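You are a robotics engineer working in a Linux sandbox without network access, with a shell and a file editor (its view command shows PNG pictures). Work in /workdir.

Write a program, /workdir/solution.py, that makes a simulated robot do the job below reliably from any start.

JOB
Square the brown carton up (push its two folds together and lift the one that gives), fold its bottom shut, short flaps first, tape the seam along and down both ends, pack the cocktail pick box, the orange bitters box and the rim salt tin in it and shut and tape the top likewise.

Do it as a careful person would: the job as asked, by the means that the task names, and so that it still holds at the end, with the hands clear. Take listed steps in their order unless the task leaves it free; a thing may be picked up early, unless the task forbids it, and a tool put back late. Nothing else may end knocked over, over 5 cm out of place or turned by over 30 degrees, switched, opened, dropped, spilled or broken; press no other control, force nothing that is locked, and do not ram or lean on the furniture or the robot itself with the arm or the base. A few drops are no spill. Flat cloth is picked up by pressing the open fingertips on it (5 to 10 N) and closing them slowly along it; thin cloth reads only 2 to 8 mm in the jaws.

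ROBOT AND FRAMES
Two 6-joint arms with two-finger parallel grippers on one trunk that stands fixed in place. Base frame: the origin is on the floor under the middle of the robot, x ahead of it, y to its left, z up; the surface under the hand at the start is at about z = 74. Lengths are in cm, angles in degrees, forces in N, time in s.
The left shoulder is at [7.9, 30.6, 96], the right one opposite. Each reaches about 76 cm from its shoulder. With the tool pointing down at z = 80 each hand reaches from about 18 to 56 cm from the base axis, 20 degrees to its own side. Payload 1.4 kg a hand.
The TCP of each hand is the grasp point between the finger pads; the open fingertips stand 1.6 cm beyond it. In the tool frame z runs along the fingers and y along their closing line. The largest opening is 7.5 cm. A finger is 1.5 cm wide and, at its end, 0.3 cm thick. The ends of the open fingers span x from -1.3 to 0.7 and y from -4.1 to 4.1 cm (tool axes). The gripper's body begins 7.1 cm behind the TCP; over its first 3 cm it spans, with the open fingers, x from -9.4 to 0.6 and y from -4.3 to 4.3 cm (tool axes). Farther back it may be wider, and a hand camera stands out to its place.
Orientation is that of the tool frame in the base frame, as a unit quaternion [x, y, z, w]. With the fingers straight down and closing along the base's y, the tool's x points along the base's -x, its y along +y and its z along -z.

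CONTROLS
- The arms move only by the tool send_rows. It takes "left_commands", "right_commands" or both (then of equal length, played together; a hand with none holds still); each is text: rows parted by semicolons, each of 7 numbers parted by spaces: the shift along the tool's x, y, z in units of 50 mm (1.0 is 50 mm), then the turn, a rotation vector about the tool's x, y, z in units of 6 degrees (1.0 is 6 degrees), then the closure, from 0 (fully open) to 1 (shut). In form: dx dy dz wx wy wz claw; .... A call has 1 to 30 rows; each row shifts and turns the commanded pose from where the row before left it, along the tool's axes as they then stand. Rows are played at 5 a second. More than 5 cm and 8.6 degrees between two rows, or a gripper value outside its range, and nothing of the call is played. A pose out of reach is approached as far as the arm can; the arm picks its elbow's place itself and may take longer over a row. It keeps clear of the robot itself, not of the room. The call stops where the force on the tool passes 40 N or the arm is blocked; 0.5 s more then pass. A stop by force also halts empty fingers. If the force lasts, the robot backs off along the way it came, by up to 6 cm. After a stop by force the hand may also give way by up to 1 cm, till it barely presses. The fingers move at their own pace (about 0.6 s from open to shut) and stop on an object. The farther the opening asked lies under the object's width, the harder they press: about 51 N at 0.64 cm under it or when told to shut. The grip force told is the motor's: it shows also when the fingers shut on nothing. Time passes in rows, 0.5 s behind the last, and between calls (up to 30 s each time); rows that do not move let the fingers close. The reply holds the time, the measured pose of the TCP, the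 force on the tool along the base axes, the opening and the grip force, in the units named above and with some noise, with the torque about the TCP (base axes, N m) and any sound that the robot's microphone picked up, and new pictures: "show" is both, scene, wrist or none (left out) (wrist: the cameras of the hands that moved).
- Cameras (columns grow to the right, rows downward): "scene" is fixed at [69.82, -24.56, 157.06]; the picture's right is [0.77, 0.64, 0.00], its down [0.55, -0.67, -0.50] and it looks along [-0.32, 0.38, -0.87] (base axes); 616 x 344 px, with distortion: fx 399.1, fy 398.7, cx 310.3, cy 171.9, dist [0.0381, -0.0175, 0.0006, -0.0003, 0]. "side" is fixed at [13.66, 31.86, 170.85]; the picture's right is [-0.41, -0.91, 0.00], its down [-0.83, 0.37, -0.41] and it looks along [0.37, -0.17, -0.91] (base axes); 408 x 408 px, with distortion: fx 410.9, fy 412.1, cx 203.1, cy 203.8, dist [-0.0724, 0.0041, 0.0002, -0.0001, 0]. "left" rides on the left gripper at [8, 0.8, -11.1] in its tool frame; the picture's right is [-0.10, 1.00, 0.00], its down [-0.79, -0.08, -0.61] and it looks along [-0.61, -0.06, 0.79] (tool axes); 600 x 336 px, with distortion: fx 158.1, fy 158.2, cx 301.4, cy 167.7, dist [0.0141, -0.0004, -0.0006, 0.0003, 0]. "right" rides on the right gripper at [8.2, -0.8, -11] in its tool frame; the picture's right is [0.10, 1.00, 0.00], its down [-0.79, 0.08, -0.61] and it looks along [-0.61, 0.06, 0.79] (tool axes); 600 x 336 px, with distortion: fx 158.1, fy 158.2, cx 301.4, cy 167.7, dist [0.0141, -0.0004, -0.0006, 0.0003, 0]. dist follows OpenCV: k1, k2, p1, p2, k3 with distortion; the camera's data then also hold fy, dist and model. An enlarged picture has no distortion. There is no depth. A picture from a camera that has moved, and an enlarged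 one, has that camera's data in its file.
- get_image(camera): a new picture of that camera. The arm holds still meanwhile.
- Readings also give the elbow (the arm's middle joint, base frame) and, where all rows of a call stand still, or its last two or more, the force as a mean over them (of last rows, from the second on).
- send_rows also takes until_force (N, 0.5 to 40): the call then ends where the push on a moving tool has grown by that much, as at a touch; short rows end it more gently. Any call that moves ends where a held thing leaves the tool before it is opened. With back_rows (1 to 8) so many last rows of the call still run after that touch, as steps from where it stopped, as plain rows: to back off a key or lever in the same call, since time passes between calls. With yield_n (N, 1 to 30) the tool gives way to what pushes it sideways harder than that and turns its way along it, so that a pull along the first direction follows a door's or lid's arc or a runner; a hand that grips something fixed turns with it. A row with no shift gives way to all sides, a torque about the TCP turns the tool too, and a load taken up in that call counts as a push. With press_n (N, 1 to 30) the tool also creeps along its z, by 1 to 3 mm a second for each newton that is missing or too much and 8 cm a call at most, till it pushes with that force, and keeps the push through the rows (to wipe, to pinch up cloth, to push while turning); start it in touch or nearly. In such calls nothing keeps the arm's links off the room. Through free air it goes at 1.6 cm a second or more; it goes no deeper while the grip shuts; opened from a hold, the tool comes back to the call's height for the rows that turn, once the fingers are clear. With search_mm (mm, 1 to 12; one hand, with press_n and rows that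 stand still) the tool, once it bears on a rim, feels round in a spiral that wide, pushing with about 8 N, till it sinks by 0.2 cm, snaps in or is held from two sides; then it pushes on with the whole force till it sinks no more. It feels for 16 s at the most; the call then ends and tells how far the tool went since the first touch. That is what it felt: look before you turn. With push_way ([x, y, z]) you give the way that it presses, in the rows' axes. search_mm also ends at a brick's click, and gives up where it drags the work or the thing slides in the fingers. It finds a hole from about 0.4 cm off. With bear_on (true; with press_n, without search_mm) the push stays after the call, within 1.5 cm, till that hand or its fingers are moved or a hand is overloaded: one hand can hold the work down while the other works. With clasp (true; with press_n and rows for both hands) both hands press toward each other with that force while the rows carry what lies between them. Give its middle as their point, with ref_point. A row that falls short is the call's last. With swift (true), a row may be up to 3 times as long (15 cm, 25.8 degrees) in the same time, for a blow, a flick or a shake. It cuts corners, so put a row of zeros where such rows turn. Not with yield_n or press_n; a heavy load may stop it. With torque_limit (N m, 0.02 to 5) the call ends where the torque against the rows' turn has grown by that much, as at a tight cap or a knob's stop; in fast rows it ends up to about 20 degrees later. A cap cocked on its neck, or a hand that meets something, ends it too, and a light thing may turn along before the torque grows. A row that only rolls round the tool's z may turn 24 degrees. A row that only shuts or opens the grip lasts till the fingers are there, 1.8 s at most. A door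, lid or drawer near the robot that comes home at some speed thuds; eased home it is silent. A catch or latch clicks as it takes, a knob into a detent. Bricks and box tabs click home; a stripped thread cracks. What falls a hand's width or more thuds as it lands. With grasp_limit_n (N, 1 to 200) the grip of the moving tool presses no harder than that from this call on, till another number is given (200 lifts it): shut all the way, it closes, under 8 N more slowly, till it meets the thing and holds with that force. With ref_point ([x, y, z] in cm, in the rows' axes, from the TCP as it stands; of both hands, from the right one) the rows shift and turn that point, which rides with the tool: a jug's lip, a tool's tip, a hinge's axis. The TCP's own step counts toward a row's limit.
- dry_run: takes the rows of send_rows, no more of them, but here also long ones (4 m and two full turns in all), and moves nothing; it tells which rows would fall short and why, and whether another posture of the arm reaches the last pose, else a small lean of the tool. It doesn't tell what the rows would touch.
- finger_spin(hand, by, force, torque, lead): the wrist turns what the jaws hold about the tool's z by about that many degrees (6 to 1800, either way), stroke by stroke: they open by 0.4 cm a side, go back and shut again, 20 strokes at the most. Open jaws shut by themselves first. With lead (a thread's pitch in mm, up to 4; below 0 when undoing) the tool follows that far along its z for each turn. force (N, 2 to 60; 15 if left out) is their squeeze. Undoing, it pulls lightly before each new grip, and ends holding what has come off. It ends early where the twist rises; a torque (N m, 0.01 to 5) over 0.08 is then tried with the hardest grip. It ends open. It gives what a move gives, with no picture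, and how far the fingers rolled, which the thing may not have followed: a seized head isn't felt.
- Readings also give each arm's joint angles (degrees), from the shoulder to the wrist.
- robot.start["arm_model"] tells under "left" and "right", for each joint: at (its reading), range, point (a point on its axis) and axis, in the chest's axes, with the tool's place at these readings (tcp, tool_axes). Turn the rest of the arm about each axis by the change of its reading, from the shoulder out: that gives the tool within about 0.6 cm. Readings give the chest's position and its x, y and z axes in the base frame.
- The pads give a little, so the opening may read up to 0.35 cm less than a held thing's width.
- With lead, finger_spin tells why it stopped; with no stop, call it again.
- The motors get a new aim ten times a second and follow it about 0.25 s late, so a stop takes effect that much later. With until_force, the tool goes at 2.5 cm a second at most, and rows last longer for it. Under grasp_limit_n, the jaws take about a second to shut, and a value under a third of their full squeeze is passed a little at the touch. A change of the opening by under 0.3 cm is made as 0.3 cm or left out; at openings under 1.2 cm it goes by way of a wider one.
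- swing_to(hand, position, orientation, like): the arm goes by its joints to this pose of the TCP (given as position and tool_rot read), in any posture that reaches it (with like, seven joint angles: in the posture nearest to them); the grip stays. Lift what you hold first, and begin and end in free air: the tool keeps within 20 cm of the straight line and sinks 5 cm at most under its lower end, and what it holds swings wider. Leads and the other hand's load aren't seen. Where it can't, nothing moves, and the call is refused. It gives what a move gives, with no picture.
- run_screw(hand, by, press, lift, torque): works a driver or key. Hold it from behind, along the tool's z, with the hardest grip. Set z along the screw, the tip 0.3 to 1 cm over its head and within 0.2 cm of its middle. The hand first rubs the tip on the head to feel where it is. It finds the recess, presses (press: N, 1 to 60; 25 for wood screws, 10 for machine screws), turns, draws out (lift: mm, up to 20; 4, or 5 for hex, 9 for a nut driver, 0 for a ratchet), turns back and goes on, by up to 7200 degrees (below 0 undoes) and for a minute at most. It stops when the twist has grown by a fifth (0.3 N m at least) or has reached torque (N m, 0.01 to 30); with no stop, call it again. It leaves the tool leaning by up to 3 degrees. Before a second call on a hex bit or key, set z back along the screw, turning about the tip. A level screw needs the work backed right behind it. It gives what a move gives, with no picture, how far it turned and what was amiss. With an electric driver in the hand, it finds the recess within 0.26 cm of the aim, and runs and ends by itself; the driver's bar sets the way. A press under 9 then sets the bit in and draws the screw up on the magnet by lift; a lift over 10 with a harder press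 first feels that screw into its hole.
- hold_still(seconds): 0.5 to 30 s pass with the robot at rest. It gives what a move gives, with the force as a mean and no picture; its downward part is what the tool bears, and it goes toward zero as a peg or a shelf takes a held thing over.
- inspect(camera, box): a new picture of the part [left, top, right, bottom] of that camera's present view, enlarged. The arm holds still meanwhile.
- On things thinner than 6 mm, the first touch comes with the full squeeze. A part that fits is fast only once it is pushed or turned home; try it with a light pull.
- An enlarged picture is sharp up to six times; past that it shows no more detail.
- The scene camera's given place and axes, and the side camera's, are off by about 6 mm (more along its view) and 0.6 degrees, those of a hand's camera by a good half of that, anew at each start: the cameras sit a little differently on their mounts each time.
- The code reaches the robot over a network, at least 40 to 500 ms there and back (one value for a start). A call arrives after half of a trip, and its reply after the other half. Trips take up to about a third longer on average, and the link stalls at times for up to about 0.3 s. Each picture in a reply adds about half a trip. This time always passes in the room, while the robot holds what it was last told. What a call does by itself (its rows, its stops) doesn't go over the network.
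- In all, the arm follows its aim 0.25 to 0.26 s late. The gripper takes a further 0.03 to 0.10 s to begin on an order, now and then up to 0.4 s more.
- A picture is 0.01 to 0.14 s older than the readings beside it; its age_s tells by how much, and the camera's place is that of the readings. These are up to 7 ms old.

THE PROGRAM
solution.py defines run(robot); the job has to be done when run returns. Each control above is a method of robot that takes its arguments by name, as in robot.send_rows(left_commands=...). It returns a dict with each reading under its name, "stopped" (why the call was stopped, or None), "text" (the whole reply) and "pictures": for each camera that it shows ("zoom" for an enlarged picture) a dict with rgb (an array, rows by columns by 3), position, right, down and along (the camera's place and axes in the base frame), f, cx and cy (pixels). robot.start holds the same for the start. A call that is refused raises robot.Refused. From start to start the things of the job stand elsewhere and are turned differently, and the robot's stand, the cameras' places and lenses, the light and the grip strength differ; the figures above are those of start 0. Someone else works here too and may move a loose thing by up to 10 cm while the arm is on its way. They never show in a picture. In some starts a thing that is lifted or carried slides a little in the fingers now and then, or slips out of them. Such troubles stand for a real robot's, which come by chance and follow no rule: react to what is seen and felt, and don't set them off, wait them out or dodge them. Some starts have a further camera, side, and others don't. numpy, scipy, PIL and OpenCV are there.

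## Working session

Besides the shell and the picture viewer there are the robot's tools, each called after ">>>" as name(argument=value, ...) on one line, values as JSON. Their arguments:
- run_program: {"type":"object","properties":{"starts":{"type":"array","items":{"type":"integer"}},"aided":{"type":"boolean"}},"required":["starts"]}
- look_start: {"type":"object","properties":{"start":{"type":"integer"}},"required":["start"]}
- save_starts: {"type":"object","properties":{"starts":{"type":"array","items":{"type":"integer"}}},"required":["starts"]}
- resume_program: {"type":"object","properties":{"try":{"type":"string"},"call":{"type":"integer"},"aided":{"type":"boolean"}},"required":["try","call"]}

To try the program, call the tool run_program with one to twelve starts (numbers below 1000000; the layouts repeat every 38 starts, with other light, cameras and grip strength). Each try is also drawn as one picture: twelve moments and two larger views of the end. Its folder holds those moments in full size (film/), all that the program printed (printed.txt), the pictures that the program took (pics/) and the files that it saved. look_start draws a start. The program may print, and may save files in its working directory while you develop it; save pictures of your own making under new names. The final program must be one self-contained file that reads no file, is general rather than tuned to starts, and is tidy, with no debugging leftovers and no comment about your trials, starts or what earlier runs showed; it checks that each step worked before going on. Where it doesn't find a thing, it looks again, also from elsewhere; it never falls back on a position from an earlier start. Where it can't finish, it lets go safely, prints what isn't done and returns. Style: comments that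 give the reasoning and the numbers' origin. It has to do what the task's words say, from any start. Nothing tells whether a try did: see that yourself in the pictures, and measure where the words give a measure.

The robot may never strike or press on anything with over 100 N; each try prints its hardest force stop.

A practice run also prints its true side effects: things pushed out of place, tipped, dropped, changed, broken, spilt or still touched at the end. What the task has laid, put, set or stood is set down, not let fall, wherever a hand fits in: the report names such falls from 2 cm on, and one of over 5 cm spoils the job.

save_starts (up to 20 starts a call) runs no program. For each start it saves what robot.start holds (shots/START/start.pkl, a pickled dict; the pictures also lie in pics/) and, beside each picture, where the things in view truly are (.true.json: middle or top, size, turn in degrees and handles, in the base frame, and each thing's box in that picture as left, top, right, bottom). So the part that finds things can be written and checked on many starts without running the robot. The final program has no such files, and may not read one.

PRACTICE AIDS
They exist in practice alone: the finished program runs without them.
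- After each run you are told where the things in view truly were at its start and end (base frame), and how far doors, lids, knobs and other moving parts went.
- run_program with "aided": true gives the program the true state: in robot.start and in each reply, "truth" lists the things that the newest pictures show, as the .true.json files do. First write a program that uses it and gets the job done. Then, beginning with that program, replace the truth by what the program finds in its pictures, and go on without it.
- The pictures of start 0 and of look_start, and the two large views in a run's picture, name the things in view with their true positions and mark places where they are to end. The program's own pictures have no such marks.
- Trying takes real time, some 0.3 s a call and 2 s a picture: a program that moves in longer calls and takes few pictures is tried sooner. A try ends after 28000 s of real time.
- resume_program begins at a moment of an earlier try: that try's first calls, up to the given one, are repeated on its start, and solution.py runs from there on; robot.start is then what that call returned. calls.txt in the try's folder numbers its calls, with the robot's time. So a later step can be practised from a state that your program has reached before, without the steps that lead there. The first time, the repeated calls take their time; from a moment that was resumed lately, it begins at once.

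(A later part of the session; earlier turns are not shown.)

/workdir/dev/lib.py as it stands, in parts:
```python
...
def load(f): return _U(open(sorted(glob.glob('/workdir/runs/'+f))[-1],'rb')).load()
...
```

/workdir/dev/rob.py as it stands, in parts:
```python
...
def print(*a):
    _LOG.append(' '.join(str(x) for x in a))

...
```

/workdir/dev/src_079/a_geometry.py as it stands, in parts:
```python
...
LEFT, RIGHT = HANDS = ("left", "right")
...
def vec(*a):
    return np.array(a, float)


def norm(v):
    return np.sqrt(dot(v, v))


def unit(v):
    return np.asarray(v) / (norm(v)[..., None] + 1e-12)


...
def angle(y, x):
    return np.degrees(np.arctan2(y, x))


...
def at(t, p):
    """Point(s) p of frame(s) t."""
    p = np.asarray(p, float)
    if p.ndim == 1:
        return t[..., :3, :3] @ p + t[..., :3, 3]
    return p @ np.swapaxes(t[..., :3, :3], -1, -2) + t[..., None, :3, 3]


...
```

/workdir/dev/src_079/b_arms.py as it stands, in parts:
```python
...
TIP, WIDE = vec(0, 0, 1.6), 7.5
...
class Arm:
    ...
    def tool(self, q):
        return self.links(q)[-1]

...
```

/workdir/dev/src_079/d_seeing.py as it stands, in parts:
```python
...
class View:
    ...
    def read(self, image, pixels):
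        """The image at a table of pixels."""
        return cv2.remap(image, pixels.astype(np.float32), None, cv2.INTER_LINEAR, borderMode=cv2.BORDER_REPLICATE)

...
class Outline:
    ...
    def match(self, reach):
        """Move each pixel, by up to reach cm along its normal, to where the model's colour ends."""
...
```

```bash
cd /workdir/dev && cat lib.py | head -60; ./W 079_start55 214 330 | grep -v "look \[[0-9.]*\]"; ls ../runs | cut -c1-3 | uniq | tail -12 | tr '\n' ' '
```

```text
import glob as _g,os,sys,time
os.environ['OMP_NUM_THREADS']='1';os.environ['OPENBLAS_NUM_THREADS']='1'
from common import truth,start,save,grid,loadpic,ortho,pickle,json,glob
for _f in sorted(_g.glob('/workdir/src/*.py')): exec(compile(open(_f).read(),_f,'exec'))
np.set_printoptions(precision=2,suppress=True,linewidth=200)
class Fake:
    def __init__(s,n): s.start=start(n)
FLAT=moved(LYING,carton_model(2))
def trueposes(T):
    P={};T=dict(T)
    if 'red tape gun' in T: T['tape gun']=T['red tape gun']
    if 'brown carton back wall' in T:
        c=T['brown carton back wall'];a=c['axis'];yaw=T['brown carton']['yaw']+90 if 'brown carton' in T else angle(-a[1],-a[0])
        P[CARTON]=shift(*c['centre'][:2],74)@rz(yaw)@shift(0,7.5,0)
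    for k in MODELS:
        if k in T: P[k]=pose(T[k]['centre'])@rz(T[k]['yaw']+90*(k=='tape gun board'))
    return P
def show(v,model,others=(),sc=1.5,reach=.4):
    im=cv2.resize(v.rgb.clip(0,255).astype(np.uint8),None,fx=sc,fy=sc,interpolation=cv2.INTER_CUBIC)
    o=Outline(v,model,others);a=o.pixels.copy();o.match(reach)
    for p,q,f,s in zip(a,o.pixels,o.found,o.scale):
        ok=f and norm(p-q)/s<.2
        cv2.circle(im,tuple(np.int32((p+.5)*sc).tolist()),1,(0,255,0) if ok else (255,0,255),-1)
    return im
class _U(pickle.Unpickler):
    def persistent_load(s,k): return globals().get(k)
def load(f): return _U(open(sorted(glob.glob('/workdir/runs/'+f))[-1],'rb')).load()
def views(run):
    V=load(run+'/views.pkl')
    for v in V:
        v.rgb=(cv2.imdecode(v.rgb,1) if v.rgb.ndim<3 else v.rgb).astype(np.float32);soft=cv2.GaussianBlur(v.rgb,(0,0),.8)+6;v.chroma=-1.5*np.diff(soft)/soft.sum(-1,keepdims=True)
    return V
def note(*a): print(*a)
def sv(n):
    D,poses,faults,seats,T,E=pickle.load(open(f'/tmp/sv{n}.pkl','rb'));V=[]
    for d in D: v=View.__new__(View);v.__dict__.update(d);v.stance={h:s[::2] for h,s in v.stance.items()};V.append(v)
    b=Bench(Rig(Fake(n%38)));b.rig.recalibrate({h:np.delete(f,12) for h,f in faults.items()},seats);b.poses=poses;b.models[CARTON]=FLAT
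    return b,V,T,E
def crop(v,P,half,size=300,model=None):
    u=v.project(P);r=half*v.focus[0]/dot(P-place(v.eye),v.eye[:3,2]);k=size/2/r
    M=np.array([[k,0,size/2-k*u[0]],[0,k,size/2-k*u[1]]]);im=cv2.warpAffine(v.rgb.clip(0,255).astype(np.uint8),M,(size,size),flags=cv2.INTER_CUBIC)
    for sh,t in model or []:
        if not hasattr(sh,'points'): sh=Shape(sh.half,CARD,sh.round)
        for p in v.project(at(t,sh.points)): cv2.circle(im,tuple(np.int32(np.round(M@[*p,1])).tolist()),1,(0,255,255),-1)
    return im
ALL=sorted(int(f[14:-4]) for f in glob.glob("/workdir/dev/b[0-9]*.pkl"))
def bench(n):
    P,W,O,F=pickle.load(open(f'/workdir/dev/b{n}.pkl','rb'));b=Bench(Rig(Fake(n)));b.rig.recalibrate(F,b.rig.seats)
    P[CARTON]=P[CARTON]@shift(0,-7.5,0);b.poses=P;b.models[CARTON]=FLAT;b.walls=[(Shape(h),t) for h,t in W];b.off_table=[(Shape(h),t) for h,t in O];b.rig.aim={h:PARKED for h in HANDS}
    return b
class Dummy:
    def hold_still(s,**k): pass
def dry(n):
    """bench whose moves only update the aims"""
    global look
    b=bench(n);r=b.rig;r.robot=Dummy();set_carton(b,b.poses[CARTON]@LYING)
    def move(paths,speed=8,loads=None,widths=None,rest=1,**o):
        for h,q in paths.items(): r.aim[h]=np.array(q)[-1];r.width[h]=float(np.ravel((widths or {}).get(h,r.width[h]))[-1])
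    r.move=move;r.opening=lambda h:r.width[h];r.posture=lambda h:r.aim[h]
    G=globals();G['look']=lambda *a,**k:None;G['locate']=G['feel_gun']=G['look'];G['holds']=lambda *a:True
214 look [1.4 6.8 1.2 1.1 3.1] [0.6 7.1] 90.23 0.7 |C 33.5 3.3 74.2 y -93.0 t 0 W 90
214 == s2 fold its bottom shut 435s cpu 26
214 carry it 1.00 
221 |C 33.6 3.3 74.2 y -93.0 t 0 W 89
222 |C 34.2 3.3 83.3 y -93.0 t 2 W 89
228 look [1.4 7. ] [-0.1 0.2] 88.12 0.7 |C 33.4 3.8 74.2 y -92.0 t 0 W 88
228 carry it 1.00 
235 |C 33.4 3.7 74.2 y -92.0 t 0 W 88
236 |C 34.1 3.2 83.2 y -92.0 t 2 W 90
242 look [1.2 6.7] [-1.4 -0.2] 89.90 0.7 |C 32.0 3.5 74.2 y -93.0 t 0 W 90
242 carry it 1.00 
249 |C 32.1 3.3 74.2 y -93.0 t 0 W 89
251 |C 32.6 3.1 83.1 y -93.0 t 4 W 89
257 look [1.8 3.2 1. 0.8 1.7 1.7 7. 2.3 2.2 2. ] [-3.1 -0.1] 89.28 0.7 |C 28.9 3.4 74.2 y -92.0 t 0 W 89
257 position -1 1 (([32., 3.]), -2, -2)
257 carry it 1.00 
264 |C 29.1 3.4 74.2 y -92.0 t 0 W 89
265 |C 32.8 0.2 75.7 y -92.0 t 0 W 102
271 look [7.5 7.1] [ 0.1 -2.3] 94.28 0.7 |C 32.7 0.1 74.2 y -92.0 t 0 W 94
271 carry it 1.00 
278 |C 32.9 0.0 74.2 y -93.0 t 0 W 89
280 |C 32.9 0.0 82.9 y -93.0 t 7 W 88
286 look [2. 3.5 0. 1.8 1.6 1.4 7.7 2.1 2.1 7.7] [-3.5 -0. ] 88.36 0.7 |C 29.2 0.4 74.2 y -90.0 t 0 W 88
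286 position -1 1 (([32., 0.]), 0, 0)
286 carry it 1.00 
293 |C 29.4 0.4 74.2 y -90.0 t 0 W 87
294 |C 32.9 -0.1 75.4 y -91.0 t 2 W 87
300 look [7.9 7.5] [ 0.2 -0.2] 88.34 0.6 |C 32.8 -0.1 74.2 y -90.0 t 0 W 88
300 carry it 1.00 
307 |C 32.8 -3.0 74.7 y -91.0 t 0 W 109
309 |C 23.8 -1.9 86.2 y -98.0 t 75 W 109
315 look [8. 1.7] [-0.1 -0.1] 96.39 0.6 |C 24.9 -0.3 86.6 y -97.0 t 90 W 96
315 fold it 0.70 
324 follow 2 [0.8 0. ] [0.6 0. ] |C 24.9 -0.8 86.6 y -96.0 t 90 W 96
325 follow 3 [0.6 1.5] [0.3 1.3] |C 25.1 -0.7 86.6 y -96.0 t 90 W 96
326 follow 4 [0.5 2.6] [0.4 1.6] |C 25.1 -0.6 86.6 y -97.0 t 90 W 96
327 follow 5 [0.4 3.5] [0.3 1.8] |C 25.3 -0.5 86.8 y -97.0 t 90 W 94
328 follow 6 [0.4 4.1] [0.3 1.8] |C 25.4 -0.5 86.8 y -97.0 t 90 W 94
329 follow 7 [0.4 4.7] [0.3 1.5] |C 25.4 -0.5 86.8 y -97.0 t 90 W 93
330 follow 8 [0.4 5.4] [0.2 1.2] |C 25.3 -0.4 86.7 y -97.0 t 90 W 93
068 069 070 071 072 073 074 075 076 077 078 079 
```

```bash
cd /workdir/dev && cat ../src/f_rig.py ../src/g_bench.py
```

```text
# ---------------------------------------------------------------- the robot

class Blocked(Trouble):
    """A move was cut short."""


class Rig:
    """The robot, commanded by true postures and by the forces that its hands are to exert."""

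    def __init__(self, robot):
        self.robot, self.reply, self.heard = robot, robot.start, ""
        self.arms = {hand: Arm(hand, FAULTS) for hand in HANDS}
        self.seats = {camera: np.zeros(6) for camera in ("scene", "side") if camera in robot.start["pictures"]}
        self.width = {hand: WIDE for hand in HANDS}
        self.command, self.aim, self.borne = {}, {}, {hand: [] for hand in HANDS}
        self.take_up()
        self.doubtful = set()

    def read(self, hand):
        """The motors' angles."""
        turn = Rotation.from_quat(self.reply[hand + "_tool_rot"]).as_matrix()
        return Arm(hand).joints(pose(self.reply[hand + "_position"], turn))

    def posture(self, hand):
        return self.read(hand) + self.arms[hand].misreading(self.read(hand))

    def tool(self, hand):
        return self.arms[hand].tool(self.posture(hand))

    def opening(self, hand):
        return self.reply[hand + "_width"]

    def upward_force(self, hand):
        return self.reply[hand + "_ft_force"][2]

    def take_up(self, hands=HANDS):
        """After a stop, the robot's commanded pose is where the hand is."""
        for hand in hands:
            self.command[hand], self.aim[hand] = self.read(hand), self.posture(hand)

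    def mend_command(self, hand):
        """A hand that rests off its aim in free air shows that a stop has left its command elsewhere."""
        miss = inv(self.arms[hand].tool(self.aim[hand])) @ self.tool(hand)
        if norm(place(miss)) < .4 and norm(rotvec(miss)) < 3:
            self.doubtful.discard(hand)
        if hand in self.doubtful:
            note('mend', hand, place(miss), rotvec(miss))
            self.command[hand] = self.command[hand] + self.posture(hand) - self.aim[hand]
            self.move({hand: [self.aim[hand]]})

    def recalibrate(self, faults, seats):
        self.arms, self.seats = {hand: Arm(hand, faults[hand]) for hand in HANDS}, seats
        self.aim = {hand: self.posture(hand) for hand in HANDS}

    def view(self, camera, reply=None):
        picture = (reply or self.robot.get_image(camera=camera))["pictures"][camera]
        stance = {hand: (self.read(hand), self.opening(hand)) for hand in HANDS}
        return View(camera, picture, stance).settle(self.arms, self.seats)

    def move(self, paths, speed=8., loads=None, widths=None, rest=1, **options):
        """Take the hands through their postures in step, at up to speed cm/s, then rest for some rows.

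        loads gives a hand's (point on the tool, force) pairs, and widths its opening; forces and
        openings may differ from posture to posture. The soft joints are led by what they will give.
        """
        orders = {}
        for hand, q in paths.items():
            arm, q = self.arms[hand], np.array(q)
            torques = arm.torques(q, [(6, *load) for load in (loads or {}).get(hand, []) + self.borne[hand]])
            motors = np.clip(q - arm.misreading(q) + torques * (SOFTNESS + arm.flex), LOW + 1, HIGH - 1)
            order = np.column_stack([motors, np.zeros(len(q)) + (widths or {}).get(hand, self.width[hand])])
            orders[hand] = np.vstack([order] + rest * [order[-1]])
        self.drive(orders, speed, options)
        self.aim.update({hand: np.array(q[-1]) for hand, q in paths.items()})

    def drive(self, orders, speed, options):
        """Play tables of the motors' angles and the jaws' opening."""
        orders = paced({hand: np.vstack([[*self.command[hand], self.width[hand]], order]) for hand, order in orders.items()}, speed)
        for hand, order in orders.items():
            self.command[hand], self.width[hand] = order[-1, :6], order[-1, 6]
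        for done in range(0, max(map(len, orders.values())) - 1, 30):
            text = {hand + "_commands": ";".join(" ".join(f"{v:.6f}" for v in row) for row in rows_of(hand, order[done:done + 31]))
                    for hand, order in orders.items()}
            if reason := self.send(**text, **options):
                self.take_up(orders)
                if "left the tool" in reason and not any(self.borne[hand] for hand in orders if f"{hand} hand" in reason):
                    # Card that merely slides between the fingers counts as lost, too.
                    done += int(re.search(r"\d+|$", reason)[0] or 1)
                    self.drive({hand: order[done:] for hand, order in orders.items()}, speed, options)
                    return
                self.doubtful.update(orders)
                raise Blocked(reason)

    def send(self, **arguments):
        """Returns why the call was cut short, if it was."""
        try:
            self.reply = self.robot.send_rows(**arguments)
        except self.robot.Refused as refusal:
            return str(refusal)
        self.heard += str(self.reply.get("heard", ""))
        return " ".join(str(value) for key, value in self.reply.items() if value and (key == "stopped" or "out of reach" in key))


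def rows_of(hand, order):
    tools = Arm(hand).tool(order[:, :6])
    steps = inv(tools[:-1]) @ tools[1:]
    return np.column_stack([place(steps) / 5, rotvec(steps) / 6, np.clip(1 - order[1:, 6] / WIDE, 0, 1)])


def paced(orders, speed):
    """The orders, cut into rows of a fifth of a second at that speed, none longer than the robot allows (5 cm, 8.6 degrees)."""
    effort = 0
    for hand, order in orders.items():
        # A degree at the shoulder moves the hand by about 0.6 cm, one at the wrist by about 0.3 cm.
        swing = norm(np.diff(order, axis=0) * (.6, .6, .45, .35, .35, .3, 0))
        effort = np.maximum(effort, np.maximum(swing, 5 * norm(rows_of(hand, order)[:, :3])))
    counts = np.ceil(effort * 5 / speed + 1e-6)
    times = np.concatenate([[0]] + [k + np.arange(1, n + 1) / n for k, n in enumerate(counts)])
    while True:
        cut = {hand: np.column_stack([np.interp(times, range(len(order)), column) for column in order.T]) for hand, order in orders.items()}
        rows = np.array([rows_of(*item) for item in cut.items()])
        long = np.flatnonzero(((norm(rows[..., :3]) > .98) | (norm(rows[..., 3:6]) > 1.4)).any(0))
        if not len(long):
            return cut
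        times = np.insert(times, long + 1, (times[long] + times[long + 1]) / 2)


# ---------------------------------------------------------------- the workbench

# Drawn back over their shoulders, the arms hide little of the table.
PARKED = vec(-8, -25, 112, 62, 0, 0)
# The room that a ball likes to have: little at a fingertip, whose place is known best.
ROOM = np.concatenate([np.full((PART_OF < 4).sum(), 2.), np.clip(.3 + .1 * norm(HAND[:, :3] - TIP), 0, 1.5)])
GUARDED = RADII + .7 * (PART_OF < 5)  # the robot stops its links well short of the other arm's
STEPS = np.s_
ENOUGH = .2  # the least share of the room and the leeway it likes with which a move is made
FAIR = .45  # with this share, no better place for the work is looked for


def aligned_to(x, z):
    """The turn that takes a tool's x and z to these directions."""
    return pose(r=np.column_stack([x, np.cross(z, x), z]))


DOWN = aligned_to(-EX, -EZ)


def any_way(tilts):
    """Turns of the tool, with its axis so far from straight down."""
    toward, tilt, roll = choices(range(0, 360, 30), tilts, range(0, 360, 30))
    return rz(toward) @ ry(tilt) @ rz(roll) @ DOWN


def table_of(steps):
    """A list over steps of poses over options, as one table [option, step]."""
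    return np.stack(np.broadcast_arrays(*steps), -3).reshape(-1, len(steps), 4, 4)


class Stroke:
    """The ways in which a hand might do its part of a step, in the frame of the thing it works on.

    tools[option, step] are the hand's poses, and for each step there is the thing's model, the
    jaws' opening and the force that the point touch exerts. So many balls of each finger as
    touching says may meet the thing and the table. liking ranks options that all have room.
    grasps numbers the options by how the hand holds the thing, and lines by the line in which it
    pushes, which two hands must share. With slack, the hand may come that much nearer.
    """

    def __init__(self, tools, scenes, widths=0., forces=(0, 0, 0), touch=TIP, touching=2, liking=0., cargo=NOTHING,
                 grasps=0, lines=0, slack=0.):
        options, steps = tools.shape[:2]
        self.widths, self.forces = np.zeros(steps) + widths, np.zeros((steps, 3)) + forces
        self.scenes, self.touch, self.cargo, self.slack = scenes, touch, cargo, slack
        self.shy = np.ones(len(RADII) + len(cargo), bool)
        self.shy[len(RADII):] = False
        for finger in (6, 7):
            self.shy[np.flatnonzero(PART_OF == finger)[:touching]] = False
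        mine = np.flatnonzero(PART_OF >= 4)
        merit = np.ones(options)
        for step in np.random.default_rng(0).permutation(steps):
            left = merit > ENOUGH
            room = gaps(at(tools[left, step], hand_balls(self.widths[step])), scenes[step]) - HAND[:, 3] + slack
            through = room.min(1) < -.8  # more than the balls stand out from the real finger
            merit[left] = np.minimum(merit[left], (room / ROOM[mine])[:, self.shy[mine]].min(1)) * ~through
        keep = merit > ENOUGH
        self.tools, self.merit, self.liking = tools[keep], merit[keep], (np.zeros(options) + liking)[keep]
        self.grasps, self.lines = (np.zeros(options, int) + grasps)[keep], (np.zeros(options) + lines)[keep]


class Plan:
    """One option of a stroke, for one arm, with the thing in the given frame (or frames, step by step)."""

    def __init__(self, hand, stroke, option, frames, merit, balls):
        self.hand, self.stroke, self.tools, self.merit = hand, stroke, stroke.tools[option], merit
        self.frames, self.grasp, self.line = np.broadcast_to(frames, self.tools.shape), stroke.grasps[option], stroke.lines[option]
        self.liking, self.balls, self.radii = stroke.liking[option], balls, np.append(GUARDED, stroke.cargo[:, 3])
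        self.extra_force = np.zeros(3)

    def forces(self):
        return (self.frames[:, :3, :3] @ self.stroke.forces[..., None])[..., 0] + self.extra_force


def liked(result):
    merit, plans = result
    return merit + sum(plan.liking for plan in plans)


def best_pair(plans, others):
    """The best two plans, for different hands, that can be played together, and their merit."""
    if len(plans) > len(others):
        merit, pair = best_pair(others, plans)
        return merit, pair[::-1]
    best = -1, -1, ()
    if plans:
        balls = np.array([other.balls for other in others], np.float32)
        merits, likings, lines = np.array([(other.merit, other.liking, other.line) for other in others]).T
        for plan in plans:
            hopeful = np.flatnonzero((np.minimum(plan.merit, merits) + plan.liking + likings > best[0] + .02) & (lines == plan.line))
            if len(hopeful):
                apart = gap_between(plan.balls, plan.radii, balls[hopeful], others[0].radii).min(1)
                merit = np.minimum(np.minimum(plan.merit, merits[hopeful]), (apart - 1) / 2.5)
                score = np.where(merit > ENOUGH, merit + plan.liking + likings[hopeful], -1)
                if score.max() > best[0]:
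                    best = score.max(), merit[score.argmax()], (plan, others[hopeful[score.argmax()]])
    return best[1:]


class Bench:
    """What stands where, and how the hands move among it."""

    def __init__(self, rig):
        self.rig, self.random = rig, np.random.default_rng(0)
        self.poses, self.models, self.walls, self.off_table = {}, dict(MODELS), [], []
        self.cargo, self.held, self.packed = {hand: NOTHING for hand in HANDS}, {}, {}
        self.folds, self.side, self.homes = dict(opening=2, upper=OPEN, lower=OPEN), 1, {}

    def solids(self, *left_out):
        return [part for name, t in self.poses.items() if name not in left_out for part in moved(t, self.models[name])]

    def body(self, hand):
        return Body(self.rig.arms[hand], self.rig.opening(hand), self.cargo[hand])

    def plans(self, hand, stroke, frames, things=(CARTON,), most=120):
        """The stroke's options that the arm can follow, best first. The things are those it works with."""
        arm = self.rig.arms[hand]
        frames = np.broadcast_to(frames, stroke.tools.shape[1:])
        some = np.unique(np.linspace(0, len(frames) - 1, 6).round().astype(int))
        options = np.arange(len(stroke.tools))
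        for step in some[[0, -1]]:
            options = options[arm.leeway(arm.joints(frames[step] @ stroke.tools[options, step])) > 8 * ENOUGH]
        q = arm.joints(frames @ stroke.tools[options])
        merit = np.minimum(stroke.merit[options], arm.leeway(q).min(1) / 8)
        merit[(np.abs(np.diff(q, axis=1)) > 40).any((1, 2))] = 0
        picks = np.argsort(-merit - stroke.liking[options] - .3 * (options * .618 % 1))  # mixed, so as not to be all alike
        picks = picks[merit[picks] > ENOUGH][:most]
        if not len(picks):
            return []
        q, options = q[picks], options[picks]
        body = Body(arm, stroke.widths[some], stroke.cargo)
        balls = body.balls(q[:, some])
        room = gaps(balls, self.solids(*things) + self.walls + CEILING)
        room[..., stroke.shy] = np.minimum(room, balls[..., 2] - TABLE)[..., stroke.shy]
        for i in {0, len(some) // 2, len(some) - 1}:
            thing, links = moved(frames[some[i]], stroke.scenes[some[i]]), body.part < 4
            slack = 3 * stroke.slack  # the links' balls are coarser than the hand's
            room[:, i, links] = np.minimum(room[:, i, links], gaps(balls[:, i, links], thing) + slack)
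        room = (room - body.radii) / np.append(ROOM, np.ones(len(stroke.cargo)))
        merit = np.minimum.reduce([merit[picks], room[..., body.part > 0].min((1, 2)), own_gap(body, balls).min(1) / 2.5])
        if stroke.forces.any():  # the robot judges the postures that it is told, not those that it takes
            led = q + arm.torques(q, [(6, stroke.touch, (frames[:, :3, :3] @ stroke.forces[..., None])[..., 0])]) * (SOFTNESS + arm.flex)
            told = own_gap(Body(arm), Body(arm).balls(led[:, norm(stroke.forces).argmax()]))
            merit = np.minimum.reduce([merit, (arm.leeway(led).min(1) + 3) / 8, told / 2])
        return [Plan(hand, stroke, options[i], frames, merit[i], balls[i])
                for i in np.argsort(-merit - stroke.liking[options]) if merit[i] > ENOUGH]

    def room(self, hand):
        """The function that tells how much room the arm has in a posture."""
        body, other = self.body(hand), self.body(OTHER[hand])
        there, solids = other.balls(self.rig.aim[OTHER[hand]]), self.solids() + self.walls + TABLE_TOP + CEILING

        def room(q):
            balls = body.balls(q)
            return np.minimum.reduce([(gaps(balls, solids) - body.radii)[..., body.part > 0].min(-1), own_gap(body, balls) + 1,
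                                      gap_between(balls, body.radii, there, other.radii)])
        return room

    def go(self, hand, goal, speed=22.):
        if np.abs(goal - self.rig.aim[hand]).max() < .05:
            return
        for wanted in (3, 2, 1.5):
            if path := route(self.rig.aim[hand], goal, self.room(hand), wanted, self.random):
                break
        else:
            raise Trouble(f"the {hand} arm finds no free way")
        self.rig.move({hand: np.repeat(path[1:], 2, 0)}, speed)  # a row's pause at each bend
        self.rig.mend_command(hand)

    def grip(self, widths, **options):
        widths = {hand: width for hand, width in widths.items() if abs(width - self.rig.width[hand]) > .01}
        if widths:
            self.rig.move({hand: [self.rig.aim[hand]] for hand in widths}, widths=widths, rest=4, **options)

    def postures(self, plan):
        return self.rig.arms[plan.hand].joints(plan.frames @ plan.tools)

    def lag(self, plan, step):
        """The way from the hand's working point to where the plan has it at that step."""
        return at(plan.frames[step] @ plan.tools[step], plan.stroke.touch) - at(self.rig.tool(plan.hand), plan.stroke.touch)

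    def stand_by(self, hand, plan=None):
        """Draw the arm back, out of the plan's way, with its camera toward the carton as far as may be."""
        toward = angle(*(place(self.poses[CARTON]) - MOUNT[hand])[1::-1])
        lean, turn = choices((0, 25, 45), np.arange(0, 130, 10) * (1 if hand == LEFT else -1))
        q = PARKED + np.outer(toward - PARKED[0] + turn, (1, 0, 0, 0, 0, 0)) + np.outer(lean, (0, 1, -.5, 0, 0, 0))
        q = q[self.rig.arms[hand].leeway(q) > 5]
        body, room = self.body(hand), self.room(hand)(q)
        if plan:
            room = np.minimum(room, gap_between(body.balls(q)[:, None], body.radii, plan.balls, plan.radii).min(1) / 2)
        self.go(hand, q[np.minimum(room, 3.5).argmax()])

    def draw_back(self):
        for hand in 2 * HANDS:  # either may be in the other's way
            with contextlib.suppress(Trouble):
                self.stand_by(hand)

    def back_out(self, hands):
        """Withdraw the hands along their fingers; together, or one would shove what is between them."""
        paths = {}
        for hand in hands:
            arm, body = self.rig.arms[hand], self.body(hand)
            q = arm.joints(self.rig.tool(hand) @ shift(0, 0, -np.arange(9.)))
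            free = np.cumprod((arm.leeway(q[1:]) > 0) & (own_gap(body, body.balls(q[1:])) > 0))
            paths[hand] = q[np.cumsum(free)]
        with contextlib.suppress(Blocked):
            self.grip({hand: 5 for hand in hands if hand not in self.held and .2 < self.rig.width[hand] < 5})
            self.rig.move(paths, 5)

    @contextlib.contextmanager
    def attempt(self, plans):
        """For moves whose outcome is looked at afterward: if one is cut short, the hands draw back."""
        try:
            yield
        except Blocked as reason:
            note('BLOCKED', reason, ctruth())
            self.back_out([plan.hand for plan in plans])
            self.draw_back()

    def clear_way(self, plan):
        other = self.body(OTHER[plan.hand])
        if gap_between(plan.balls, plan.radii, other.balls(self.rig.aim[other.arm.hand]), other.radii).min() < 5:
            self.stand_by(other.arm.hand, plan)

    def ready(self, *plans):
        """Bring the hands to the beginnings of their plans, and an idle hand out of the way."""
        self.grip({plan.hand: plan.stroke.widths[0] for plan in plans if plan.stroke.widths[0] < self.rig.width[plan.hand]})
        self.clear_way(plans[0])
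        for plan in plans:
            self.go(plan.hand, self.postures(plan)[0])
        self.grip({plan.hand: plan.stroke.widths[0] for plan in plans})

    def play(self, plans, part=STEPS[1:], speed=5., **options):
        """Play that part of the plans' steps."""
        self.rig.move({plan.hand: self.postures(plan)[part] for plan in plans}, speed,
                      {plan.hand: [(plan.stroke.touch, plan.forces()[part])] for plan in plans},
                      {plan.hand: plan.stroke.widths[part] for plan in plans}, **options)

    def follow(self, plans, part):
        """Play the steps one by one against an unknown resistance. The wrists give 1 cm to about 2.5 N."""
        plans = [copy.copy(plan) for plan in plans]
        for step in np.arange(len(plans[0].tools))[part]:
            self.play(plans, [step], rest=0)
            note('follow', step, *[vec(norm(self.lag(plan, step)), norm(plan.extra_force)) for plan in plans], ctruth())
            for plan in plans:
                plan.extra_force = plan.extra_force + 2 * self.lag(plan, step)
                if norm(plan.extra_force) > 14:
                    raise Blocked(f"the {plan.hand} hand is held back")
```

```bash
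cd /workdir/dev && cat > t50.py <<'EOF'
"""swing attempts: tool orientation vs. pinch line, result"""
from lib import *
import re
np.set_printoptions(precision=0)
for run in sorted(sum((glob.glob('/workdir/runs/'+r+'_*') for r in sys.argv[1:]),[])):
    try: calls,_=pickle.load(open(run+'/calls.pkl','rb'))
    except: continue
    b=load(run.split('/')[-1]+'/end.pkl');R={n:r for n,k,r in calls}
    L=open(run+'/log.txt').read().split('\n');st=''
    for i,l in enumerate(L):
        if '== s' in l: st=l.split()[2]
        if 'carry it' in l and 'MISHAP' not in l and st in ('s2','s4'):
            cs=[x for x in L[i+1:i+5] if re.match(r'\d+ \|C',x)]
            if len(cs)<2: continue
            n0,n1=[int(c.split()[0]) for c in cs[:2]]
            T=lambda n:{t['name']:t for t in R[n].get('truth',[])}
            b.rig.reply=R[n1];z1=at(b.rig.tool(LEFT),TIP)[2]
            b.rig.reply=R[n0];tl,tr=b.rig.tool(LEFT),b.rig.tool(RIGHT);d=at(tr,TIP)-at(tl,TIP);u=unit(d)
            if z1-at(tl,TIP)[2]<3 and st=='s2': continue
            c0,c1=T(n0).get('brown carton',{}),T(n1).get('brown carton',{})
            W=lambda n:round(T(n).get('brown carton left wall',{}).get('now',0))
            o=lambda t,u:'T%2d/%4d'%(np.degrees(np.arccos(t[:3,2]@u)),angle(t[:3,1]@u,t[:3,0]@u))
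            if st=='s2': print(run[-11:],n0,o(tl,u),o(tr,-u),'D%.1f dz%.1f'%(norm(d),d[2]),'F%.1f'%((vec(*R[n0]['right_ft_force'])-R[n0]['left_ft_force'])@u/2),'x%d'%at(tl,TIP)[0],'t',c0.get('tilt'),c1.get('tilt'),'W',W(n0),W(n1))
EOF
python3 t50.py 075 078 079
```

```text
075_start21 94 T55/ -65 T12/ 151 D22.0 dz0.2 F7.7 x32 t 0 99 W 89 98
075_start26 95 T54/ -64 T14/-178 D22.0 dz-0.0 F6.6 x28 t 0 98 W 89 89
075_start27 95 T55/ -65 T54/  66 D22.0 dz0.2 F7.0 x52 t 0 95 W 90 90
075_start29 97 T54/ -67 T11/ 144 D22.0 dz0.2 F6.6 x29 t 0 90 W 90 92
075_start30 97 T54/ -65 T12/  61 D21.8 dz0.1 F5.9 x42 t 0 104 W 87 85
075_start31 114 T53/ -66 T12/ 146 D22.0 dz0.1 F4.8 x37 t 0 98 W 92 99
078_start19 244 T55/ -66 T10/ 149 D21.6 dz0.6 F4.8 x43 t 1 97 W 102 105
078_start26 95 T55/ -65 T13/-177 D22.0 dz0.1 F7.0 x28 t 0 97 W 90 91
078_start30 119 T54/ -63 T13/-144 D21.9 dz-0.2 F4.7 x40 t 0 100 W 89 87
078_start32 136 T54/ -64 T55/  66 D22.2 dz-0.3 F6.4 x35 t 0 96 W 88 83
078_start33 116 T52/ -65 T11/ 177 D22.0 dz-0.1 F6.3 x39 t 0 90 W 90 90
078_start34 117 T53/ -66 T12/-121 D21.8 dz0.3 F4.5 x44 t 0 102 W 89 86
078_start36 98 T54/ -64 T13/ 151 D22.1 dz-0.1 F5.5 x38 t 0 83 W 89 89
078_start37 93 T14/ -65 T10/ 151 D22.0 dz0.6 F4.4 x36 t 0 93 W 89 96
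079_start41 170 T12/ -57 T55/  65 D22.1 dz-0.2 F7.0 x30 t 0 88 W 90 81
079_start54 126 T55/ -64 T12/  93 D21.9 dz0.2 F6.5 x28 t 0 43 W 90 90
079_start54 140 T54/ -65 T12/  90 D21.9 dz0.1 F6.0 x27 t 0 81 W 89 89
079_start55 221 T15/-147 T11/  98 D21.7 dz0.7 F13.8 x29 t 0 2 W 89 89
079_start55 235 T15/-154 T10/  90 D21.7 dz0.6 F12.3 x29 t 0 2 W 88 90
079_start55 249 T16/-119 T11/ 101 D21.7 dz0.7 F11.8 x28 t 0 4 W 89 89
079_start55 278 T14/-125 T13/  81 D21.6 dz0.2 F13.8 x29 t 0 7 W 89 88
079_start55 307 T15/ -90 T11/  18 D21.5 dz0.8 F10.1 x28 t 0 75 W 109 109
079_start60 104 T54/ -65 T12/  91 D21.8 dz0.2 F5.4 x46 t 0 90 W 89 89
079_start62 131 T13/ -54 T12/-171 D21.9 dz-0.1 F4.7 x34 t 0 49 W 90 90
079_start62 160 T37/  36 T28/  34 D21.6 dz-0.4 F1.4 x31 t 5 0 W 63 74
079_start62 175 T52/ -83 T14/  80 D21.9 dz0.0 F4.9 x31 t 0 0 W 74 78
079_start62 190 T50/ -77 T11/  38 D22.1 dz0.2 F7.9 x31 t 0 80 W 79 92
079_start63 130 T51/ -63 T53/  69 D21.8 dz-0.3 F2.8 x33 t 1 0 W 77 78
079_start63 144 T40/ -51 T45/  76 D21.7 dz0.2 F2.9 x34 t 0 0 W 66 77
079_start63 158 T13/ -56 T40/  70 D21.5 dz-0.1 F2.8 x38 t 0 90 W 77 74
079_start66 186 T 8/   5 T49/  60 D22.1 dz-0.3 F5.4 x33 t 0 90 W 85 82
079_start69 103 T12/-147 T13/ 152 D21.9 dz-0.0 F6.6 x30 t 0 59 W 89 89
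079_start70 173 T13/ -61 T54/  65 D22.1 dz-0.0 F6.4 x37 t 0 91 W 89 83
079_start72 124 T54/ -65 T12/-116 D21.8 dz0.3 F5.6 x44 t 0 80 W 90 101
079_start75 103 T13/ -59 T12/  64 D21.8 dz0.3 F3.2 x36 t 0 81 W 90 90
```

```bash
cd /workdir/dev && for r in ../runs/075_* ../runs/078_* ../runs/079_start{62,54,69}; do echo -n "$(basename $r): "; ./G $(basename $r) 900 | awk '/== s2/{p=1} /fold it [01]/{p=0} p' | grep -E "\|C" | sed -E 's/ b [-0-9 ]+ t [-0-9 ]+$//; s/ look.*\|C/ L|C/; s/\|C [-0-9.]+ [-0-9.]+ /|/; s/ y [-0-9.]+//' | sed -n 3,6p| tr '\n' ';' ; echo; done; ./W 079_start62 131 192 | cut -c1-100; for r in ../runs/079_*; do echo -n "$(basename $r): "; ./G $(basename $r) 900 | awk '/== s4/{p=1} /== s5/{p=0} p' | grep -E "^[0-9]+ \|C" | sed -E 's/.* y [-0-9.a-zA-Z]+ t ([0-9a-zA-Z]+) .*/\1/' | tr '\n' ' ' ; echo; done
```

```text
075_start21: 95 |89.6 t 99 W 98;101 L|86.6 t 90 W 94;
075_start26: 97 |89.1 t 98 W 89;103 L|86.6 t 90 W 79;
075_start27: 96 |88.4 t 95 W 90;102 L|86.6 t 90 W 91;
075_start29: 99 |88.4 t 90 W 92;105 L|86.6 t 90 W 90;
075_start30: 99 |89.8 t 104 W 85;105 L|86.6 t 90 W 84;
075_start31: 116 |89.5 t 98 W 99;122 L|86.6 t 90 W 95;
078_start19: 231 |75.9 t 4 W 96;237 L|74.2 t 0 W 90;243 L|74.2 t 0 W 90;244 |74.3 t 1 W 102;
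078_start26: 97 |89.2 t 97 W 91;103 L|86.6 t 90 W 80;
078_start30: 121 |89.5 t 100 W 87;127 L|86.6 t 90 W 79;
078_start32: 137 |88.3 t 96 W 83;143 L|86.6 t 90 W 81;
078_start33: 118 |88.2 t 90 W 90;124 L|86.6 t 90 W 89;
078_start34: 119 |89.6 t 102 W 86;125 L|86.6 t 90 W 83;132 L|86.6 t 90 W 83;133 |86.6 t 90 W 83;
078_start36: 100 |87.5 t 83 W 89;106 L|86.6 t 90 W 90;
078_start37: 94 |88.8 t 93 W 96;100 L|86.6 t 90 W 92;
079_start62: 133 |83.7 t 49 W 90;139 L|74.2 t 0 W 88;145 L|C y None t None W 88;146 |C y None t None W 77;
079_start54: 127 |83.2 t 43 W 90;133 L|74.2 t 0 W 90;139 L|74.2 t 0 W 90;140 |74.2 t 0 W 89;
079_start69: 105 |85.1 t 59 W 89;111 L|86.6 t 90 W 88;
131 |C 42.1 10.6 74.2 y -73.0 t 0 W 90
133 |C 35.8 8.4 83.7 y -72.0 t 49 W 90
139 look [1.2 2.3 1.9 2. 1.5 1.1 6.2 2.3 2.3 6.5] [-9.1 -3.9] 88.40 0.9 |C 32.9 7.1 74.2 y -69.0 t 0
139 position -1 1 (([35., 6.]), 2, 22)
139 carry it 1.00 
146 |C W 77
147 |C W 62
153 look [ 9.1 -0.5] [0. 2.8] 62.08 0.9 |C 35.8 12.3 74.2 y -90.0 t 0 W 62
153 carry it 0.88 
160 |C 36.2 11.6 75.1 y -89.0 t 5 W 63
162 |C 36.2 12.8 74.2 y -88.0 t 0 W 74
168 look [0.8 8.2] [0.5 1.8] 73.51 0.8 |C 36.2 12.8 74.2 y -88.0 t 0 W 74
168 carry it 1.00 
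175 |C 36.3 12.8 74.2 y -88.0 t 0 W 74
177 |C 35.9 13.6 74.2 y -89.0 t 0 W 78
183 look [0. 7.5] [-0.4 1.3] 78.06 0.8 |C 35.9 13.6 74.2 y -89.0 t 0 W 78
183 carry it 1.00 
190 |C 36.0 13.6 74.2 y -89.0 t 0 W 79
191 |C 25.6 12.0 86.4 y -93.0 t 80 W 92
079_start41: 90 91 90 175 180 178 180 82 
079_start54: 90 91 90 174 180 82 
079_start55: 90 178 180 88 
079_start57: 
079_start60: 90 90 90 36 0 98 
079_start62: 90 168 179 155 180 152 180 150 180 174 180 84 
079_start63: 90 91 90 5 0 79 
079_start66: 90 4 0 3 0 79 
079_start69: 90 174 180 156 180 155 179 87 
079_start70: 90 11 None None 
079_start72: 91 169 180 85 
079_start75: 90 92 90 171 180 173 180 88 
```

```bash
cd /workdir/dev && sed -i "s/if st=='s2': print/if st==os.environ.get('ST','s2') and (st=='s2' or abs(c0.get('tilt',0)-90)>45): print/; s/,'W',W(n0),W(n1))/)/" t50.py && ST=s4 python3 t50.py 075 078 079
```

```text
075_start21 347 T53/ -88 T52/  66 D21.8 dz-0.0 F7.9 x29 t 180 146
075_start26 342 T50/ -86 T62/  69 D21.3 dz-0.3 F5.8 x34 t 180 179
075_start26 356 T52/ -63 T53/  68 D21.8 dz-0.3 F9.2 x33 t 180 87
075_start27 376 T54/  67 T53/  65 D22.2 dz0.1 F9.7 x32 t 179 90
075_start29 349 T51/  67 T52/ -63 D21.8 dz0.3 F8.2 x30 t 179 86
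075_start30 314 T51/  68 T58/  67 D21.6 dz-0.5 F8.8 x33 t 179 87
075_start31 330 T52/  68 T51/  91 D21.6 dz0.1 F6.5 x34 t 180 155
075_start31 344 T52/  67 T58/  66 D21.9 dz-0.1 F7.8 x35 t 180 84
078_start19 496 T53/ -64 T53/  67 D21.7 dz-0.4 F10.9 x36 t 180 81
078_start26 348 T51/ -88 T51/  66 D21.3 dz-0.3 F4.6 x30 t 180 153
078_start26 363 T51/  65 T59/ -63 D21.7 dz-0.4 F7.7 x31 t 180 59
078_start30 553 T52/  68 T58/  67 D21.6 dz-0.3 F7.5 x33 t 179 86
078_start32 367 T53/  69 T52/  68 D21.8 dz-0.8 F10.6 x37 t 0 97
078_start33 365 T52/ -64 T52/  67 D21.7 dz-0.5 F9.6 x33 t 180 83
078_start34 365 T52/  68 T51/  66 D21.8 dz0.0 F8.0 x33 t 180 85
078_start36 355 T51/ -89 T51/  66 D21.6 dz-0.3 F7.1 x29 t 179 153
078_start36 369 T51/ -89 T59/ -62 D21.7 dz-0.5 F8.3 x30 t 180 129
078_start37 356 T52/  68 T58/ -64 D21.8 dz0.2 F8.8 x32 t 180 81
079_start41 469 T 9/-140 T56/  92 D21.7 dz-0.1 F8.8 x33 t 180 178
079_start41 483 T53/  68 T53/  67 D22.0 dz0.3 F10.5 x30 t 180 82
079_start54 421 T53/ -63 T59/  66 D21.7 dz-0.1 F7.8 x30 t 180 82
079_start55 522 T55/ -63 T54/ -65 D21.9 dz0.3 F10.7 x26 t 180 88
079_start60 607 T53/ -66 T54/  66 D21.6 dz-0.4 F8.6 x44 t 0 98
079_start62 410 T54/ -86 T58/  66 D21.7 dz0.1 F6.7 x29 t 179 155
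079_start62 425 T52/ -90 T59/  66 D22.0 dz-0.2 F8.3 x30 t 180 152
079_start62 439 T52/ -89 T59/  66 D21.9 dz-0.0 F8.9 x31 t 180 150
079_start62 453 T53/ -63 T60/  68 D21.9 dz-0.1 F10.6 x32 t 180 174
079_start62 467 T52/ -63 T52/  67 D22.1 dz-0.1 F9.6 x33 t 180 84
079_start63 492 T55/  89 T55/  63 D21.5 dz0.2 F6.6 x30 t 0 79
079_start66 481 T10/-126 T56/ -63 D21.9 dz-0.9 F8.0 x35 t 0 3
079_start66 495 T10/ -59 T56/ -64 D21.9 dz-0.8 F9.1 x37 t 0 79
079_start69 358 T52/  68 T51/  92 D21.6 dz-0.2 F10.1 x33 t 180 156
079_start69 372 T52/  68 T51/  92 D21.6 dz-0.3 F5.1 x35 t 180 155
079_start69 387 T53/ -61 T58/  67 D21.9 dz-0.2 F8.1 x36 t 179 87
079_start70 429 T53/  67 T60/ -62 D21.9 dz-0.1 F7.5 x34 t None None
079_start72 388 T51/  67 T51/  66 D21.8 dz-0.2 F9.9 x33 t 180 85
079_start75 383 T60/ -65 T53/ -65 D21.8 dz0.7 F8.8 x47 t 180 173
079_start75 397 T49/ -65 T55/ -63 D22.0 dz0.4 F6.5 x41 t 180 88
```

```bash
cd /workdir/dev && cat ../src/m_tape.py; ./W 079_start66 783 880 | grep -v heard; sed -n 2222p ../solution.py
```

```text
# ---------------------------------------------------------------- taping
# The seam's frame lies on the shut flaps, with x the way that the gun travels.

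SEAM = shift(0, 0, HINGE[0] + THICK / 2) @ rz(90)
END, LEG = 10.5 + THICK, 5.5  # the end walls' outer faces, and how far the tape goes down them
# Only with the hand's camera toward its nose can the wrist hang the gun nose down.
GUN_GRASP = shift(-4.6, HANDLE_Y, 0) @ rz(180) @ DOWN
PRESSING = 4  # the number of steps in which the long flaps are pressed shut
CUTTING = 4  # the number of steps in which the far leg is finished and the tape is cut


def gun_stroke(steps, scene, held, liking):
    """Each step is the roller's (x, z), how far the nose points forward, and the roller's (x, z) force."""
    tools = [SEAM @ shift(x, 0, z) @ ry(-lean) @ aligned_to(-EZ, EY) @ pose(-ROLLER) @ inv(held) for x, z, lean, *_ in steps]
    return Stroke(table_of(tools), len(steps) * [scene], forces=[SEAM[:3, :3] @ (ahead, 0, up) for *_, ahead, up in steps],
                  touch=at(held, ROLLER), cargo=cargo_of(TAPE_GUN, held), liking=liking)


def taping(bench):
    """The strokes of the hand that holds the carton and of the gun: at the near end, along the top, at the far end.

    The tape sticks only under a few newtons, more than the carton's friction on the table takes.
    So the other hand presses on the flaps ahead of the gun at first, and beside it at last.
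    """
    held = bench.held[RIGHT][1] if RIGHT in bench.held else inv(GUN_GRASP)
    upper, lower, r = bench.folds["upper"], bench.folds["lower"], ROLLER_RADIUS
    shut = carton_model(90, SHUT, lower)
    near, far = vec(8, 16, 25), vec(-56, -64, -72)  # so that the gun's frame and its blade clear the end walls
    # At an edge, the roller is let round it before the push changes direction, or it would catch there.
    steps = PRESSING * [(-END - r - 3, -LEG, near, 0, 0)] + [
        (-END - r - .5, -LEG, near, 0, 0), (-END - r, -LEG, near, 4, 0), (-END - r, -3.7, near, 4, 0), (-END - r, -.5, near, 4, 0),
        (-END - r, r, near, 4, 0), (-END + 1.3, r + .2, near, 0, 0), (-END + 1.7, r, near, 0, -7), (-5.5, r, near, 0, -8)]
    y, yaw, pitch, flip = choices((0, 2, 4), (-30, -15, 0, 15, 30), range(-60, 61, 15), (90, 270))
    holding = [(7.2, 7, 0), (7.2, 3.2, 2), (6, 1.7, 10)] + (len(steps) - 3) * [(5, .3, 16)]
    ahead = Stroke(table_of([tips_at(0, y, SEAM[2, 3] + z, rz(yaw) @ rx(pitch) @ rz(flip) @ DOWN) for _, z, _ in holding]),
                   [carton_model(90, np.maximum(upper, fold), lower) for fold in (0, 54, 70)] + (len(steps) - 3) * [shut],
                   [width for width, *_ in holding], [-force * EZ for *_, force in holding], touching=4, liking=-np.abs(yaw) / 150 - y / 15)
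    near_end = ahead, gun_stroke(steps, shut, held, -np.abs(near - 16) / 100)

    steps = [(-5, r, 12, 0, -8), (-1, r, -10, 0, -9), (3.5, r, -35, 0, -8), (8, r, far, 0, -6)]
    top = gun_stroke(steps, shut, held, -np.abs(far + 64) / 100)

    steps = 2 * [(8, r, far, 0, -6)] + [
        (END - .6, r, far, 0, -6), (END + r + .2, -1.3, far, 0, 0), (END + r, -1.6, far, -4, 0), (END + r, -2.5, far, -4, 0),
        (END + r, -LEG, far, -4, 0), (END + r, -LEG, -45, -4, 0), (END + r + .9, -LEG, -26, -3, 0), (END + r + 3.5, -LEG, -26, 0, 0)]
    turn = any_way((8, 22, 38, 52, 66))
    way, x, y = choices(range(len(turn)), (-5.2, 0, 5.2), (-2.5, 2, 6))
    heights = [3] + (len(steps) - 1) * [.3]
    beside = Stroke(table_of([tips_at(x, y, SEAM[2, 3] + z, turn[way.astype(int)]) for z in heights]), len(steps) * [shut],
                    forces=[-14 * (z < 1) * EZ for z in heights], liking=-np.abs(x) / 40 - np.abs(y - 1) / 30)
    return near_end, top, (beside, gun_stroke(steps, shut, held, -np.abs(far + 64) / 100))


def gun_taking(bench, t):
    return best_plan(bench, grasping(TAPE_GUN, GUN_GRASP[None]), t, [RIGHT], things=[TAPE_GUN])


def seam_planner(bench):
    """The planner for taping from whichever end is handier. Its plans are those for the near end."""
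    near_end, top, far_end = taping(bench)

    def plan(frame):
        merit = 1
        for stroke in (far_end[1], near_end[1], top):
            if (merit := min(merit, best_plan(bench, stroke, frame, [RIGHT])[0])) < 0:
                return -1, ()
        near, plans = both_plans(bench, near_end, frame)
        merit = min(merit, near, both_plans(bench, far_end, frame, None)[0] if plans else -1)
        return (merit, plans) if merit > 0 else (-1, ())
    return lambda frame: max(plan(frame), plan(frame @ rz(180)), key=first)


def rolled(bench, plans, part):
    """Play these steps, and tell whether the tape was heard running off the roll without parting."""
    bench.rig.heard = ""
    bench.play(plans, part, speed=4)
    return "rip" in bench.rig.heard and "snap" not in bench.rig.heard


def lay_strip(bench):
    """One pass of the gun. Tells whether the tape has run from the foot of the near leg to that of the far one."""
    plans = begin(bench, seam_planner(bench), "tape it")
    (_, top, far_end), frame = taping(bench), plans[0].frames[0]
    bench.play(plans, STEPS[:PRESSING], speed=4)
    bench.play(plans, STEPS[PRESSING:PRESSING + 3], speed=3)  # the tape parts and starts anew where it leaves the bottom's strip
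    ran = [rolled(bench, plans, STEPS[PRESSING + 3:PRESSING + 4]), rolled(bench, plans, STEPS[PRESSING + 4:])]
    if not all(ran) or norm(bench.lag(plans[1], -1)) > 3:
        note(ran, bench.lag(plans[1], -1))
        bench.play(plans[1:], STEPS[::-1])
        bench.play(plans[:1], STEPS[:1])
        return False
    set_carton(bench, upper=SHUT)
    bench.play(plans[:1], STEPS[:1])
    plans, last = best_plan(bench, top, frame, [RIGHT])[1], both_plans(bench, far_end, frame, None)[1]
    if not plans or not last:
        return False
    bench.stand_by(LEFT, plans[0])
    ran.append(rolled(bench, plans, STEPS[:]))
    bench.grip({LEFT: 0})
    bench.play(last[1:], STEPS[:1])
    bench.go(LEFT, bench.postures(last[0])[0])
    bench.play(last, STEPS[:2], speed=4)
    ran.append(rolled(bench, last, STEPS[2:-CUTTING]))
    note(ran, ctruth())
    with bench.attempt(last):
        rolled(bench, last, STEPS[-CUTTING:])
        bench.play(last[:1], STEPS[:1])
        bench.stand_by(LEFT, last[1])
    return all(ran) and bench.rig.heard.startswith("rip")


def shows_tape(bench, views):
    """Tell whether both halves of the seam are of a clearly stronger colour than the flaps beside it."""
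    x, y = np.meshgrid(np.linspace(-9, 9, 10), (-1.2, 1.2, -5, 5))
    points = at(bench.poses[CARTON] @ SEAM, np.stack([x, y, 0 * x], -1))
    strength = np.ma.array([norm(view.read(view.chroma, view.project(points))) for view in views],
                           mask=[~view.shows(points) for view in views])
    ratios = strength[:, :2] / np.ma.median(strength[:, 2:], (1, 2), keepdims=True)
    note('tape ratio', [np.ma.median(half) for half in np.split(ratios, 2, 2)])
    return all(np.ma.median(half) > 1.2 for half in np.split(ratios, 2, 2))


def tape_seam(bench):
    for _ in range(3):
        stand_up(bench)
        position(bench, seam_planner)
        within_reach(bench, TAPE_GUN, lambda t: gun_taking(bench, t)[0])
        rest, = reach_for(bench, TAPE_GUN, lambda t: gun_taking(bench, t))
        take(bench, TAPE_GUN, rest)
        laid = lay_strip(bench)
        set_down(bench, rest)
        if shows_tape(bench, look(bench, alternatives=[dict(upper=(54, 90, 54, 90))])) and laid:
            set_carton(bench, upper=SHUT)
            return
    raise Trouble("the tape does not stick")


def put_gun_back(bench):
    home, t = bench.homes[TAPE_GUN], bench.poses[TAPE_GUN]
    if norm(place(t) - place(home)) > 2 or abs(wrap(heading(t) - heading(home))) > 12:
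        transfer(bench, TAPE_GUN, home)
783 look [7.9 9.9 9.4 7.9 9.9 9.4] [0. 0.1] 88.32 [53.6] 0.6 |C 30.9 -32.0 79.2 y 147.0 t 90 W -
783 == s9 tape the top 1959s cpu 64
783 position -1 0.21 (([ 42.5, -30. ]), -24, 56)
783 carry it 0.64 
790 |C 30.8 -32.0 79.2 y 147.0 t 90 W 92
792 |C 29.6 -28.2 81.1 y 106.0 t 97 W 92
798 look [8.6 0.9] [0. 0.3] 88.14 0.6 |C 30.2 -28.2 79.2 y 107.0 t 90 W 92
798 position -1 0.21 (([ 42.5, -30. ]), -23, 17)
798 carry it 0.82 
806 |C 30.3 -28.3 79.2 y 107.0 t 90 W 92
808 |C 35.0 -25.8 81.0 y 65.0 t 96 W 92
814 look [6.7 0.9] [ 0.1 -0.1] 87.10 0.7 |C 35.4 -26.0 79.2 y 65.0 t 90 W 92
814 position -1 0.39 (([ 42.5, -19.5]), 25, -25)
814 carry it 1.00 
821 |C 35.4 -26.0 79.3 y 65.0 t 90 W 92
823 |C 34.4 -22.6 81.8 y 117.0 t 100 W 92
829 look [7.9 1.2] [-0.3 -0.1] 87.58 0.7 |C 34.8 -22.4 79.3 y 117.0 t 90 W 92
829 position -1 0.21 (([ 42.5, -30. ]), -23, 27)
829 carry it 1.00 
836 |C 34.9 -22.5 79.3 y 117.0 t 90 W 92
838 |C 34.8 -26.0 81.0 y 67.0 t 95 W 92
844 look [ 7.6 -0.5] [ 0.1 -0. ] 87.33 0.8 |C 35.3 -26.2 79.3 y 66.0 t 90 W 92
844 position 0.26 0.27 (([ 42.5, -19.5]), 26, -24)
844 take tape gun 1.00 right
851 locate tape gun 0.87 1 0.5
855 tape it 0.26 
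877 MISHAP Trouble('the left arm finds no free way') go:1009 < lay_strip:2222 < tape_seam:2251
    bench.go(LEFT, bench.postures(last[0])[0])
```

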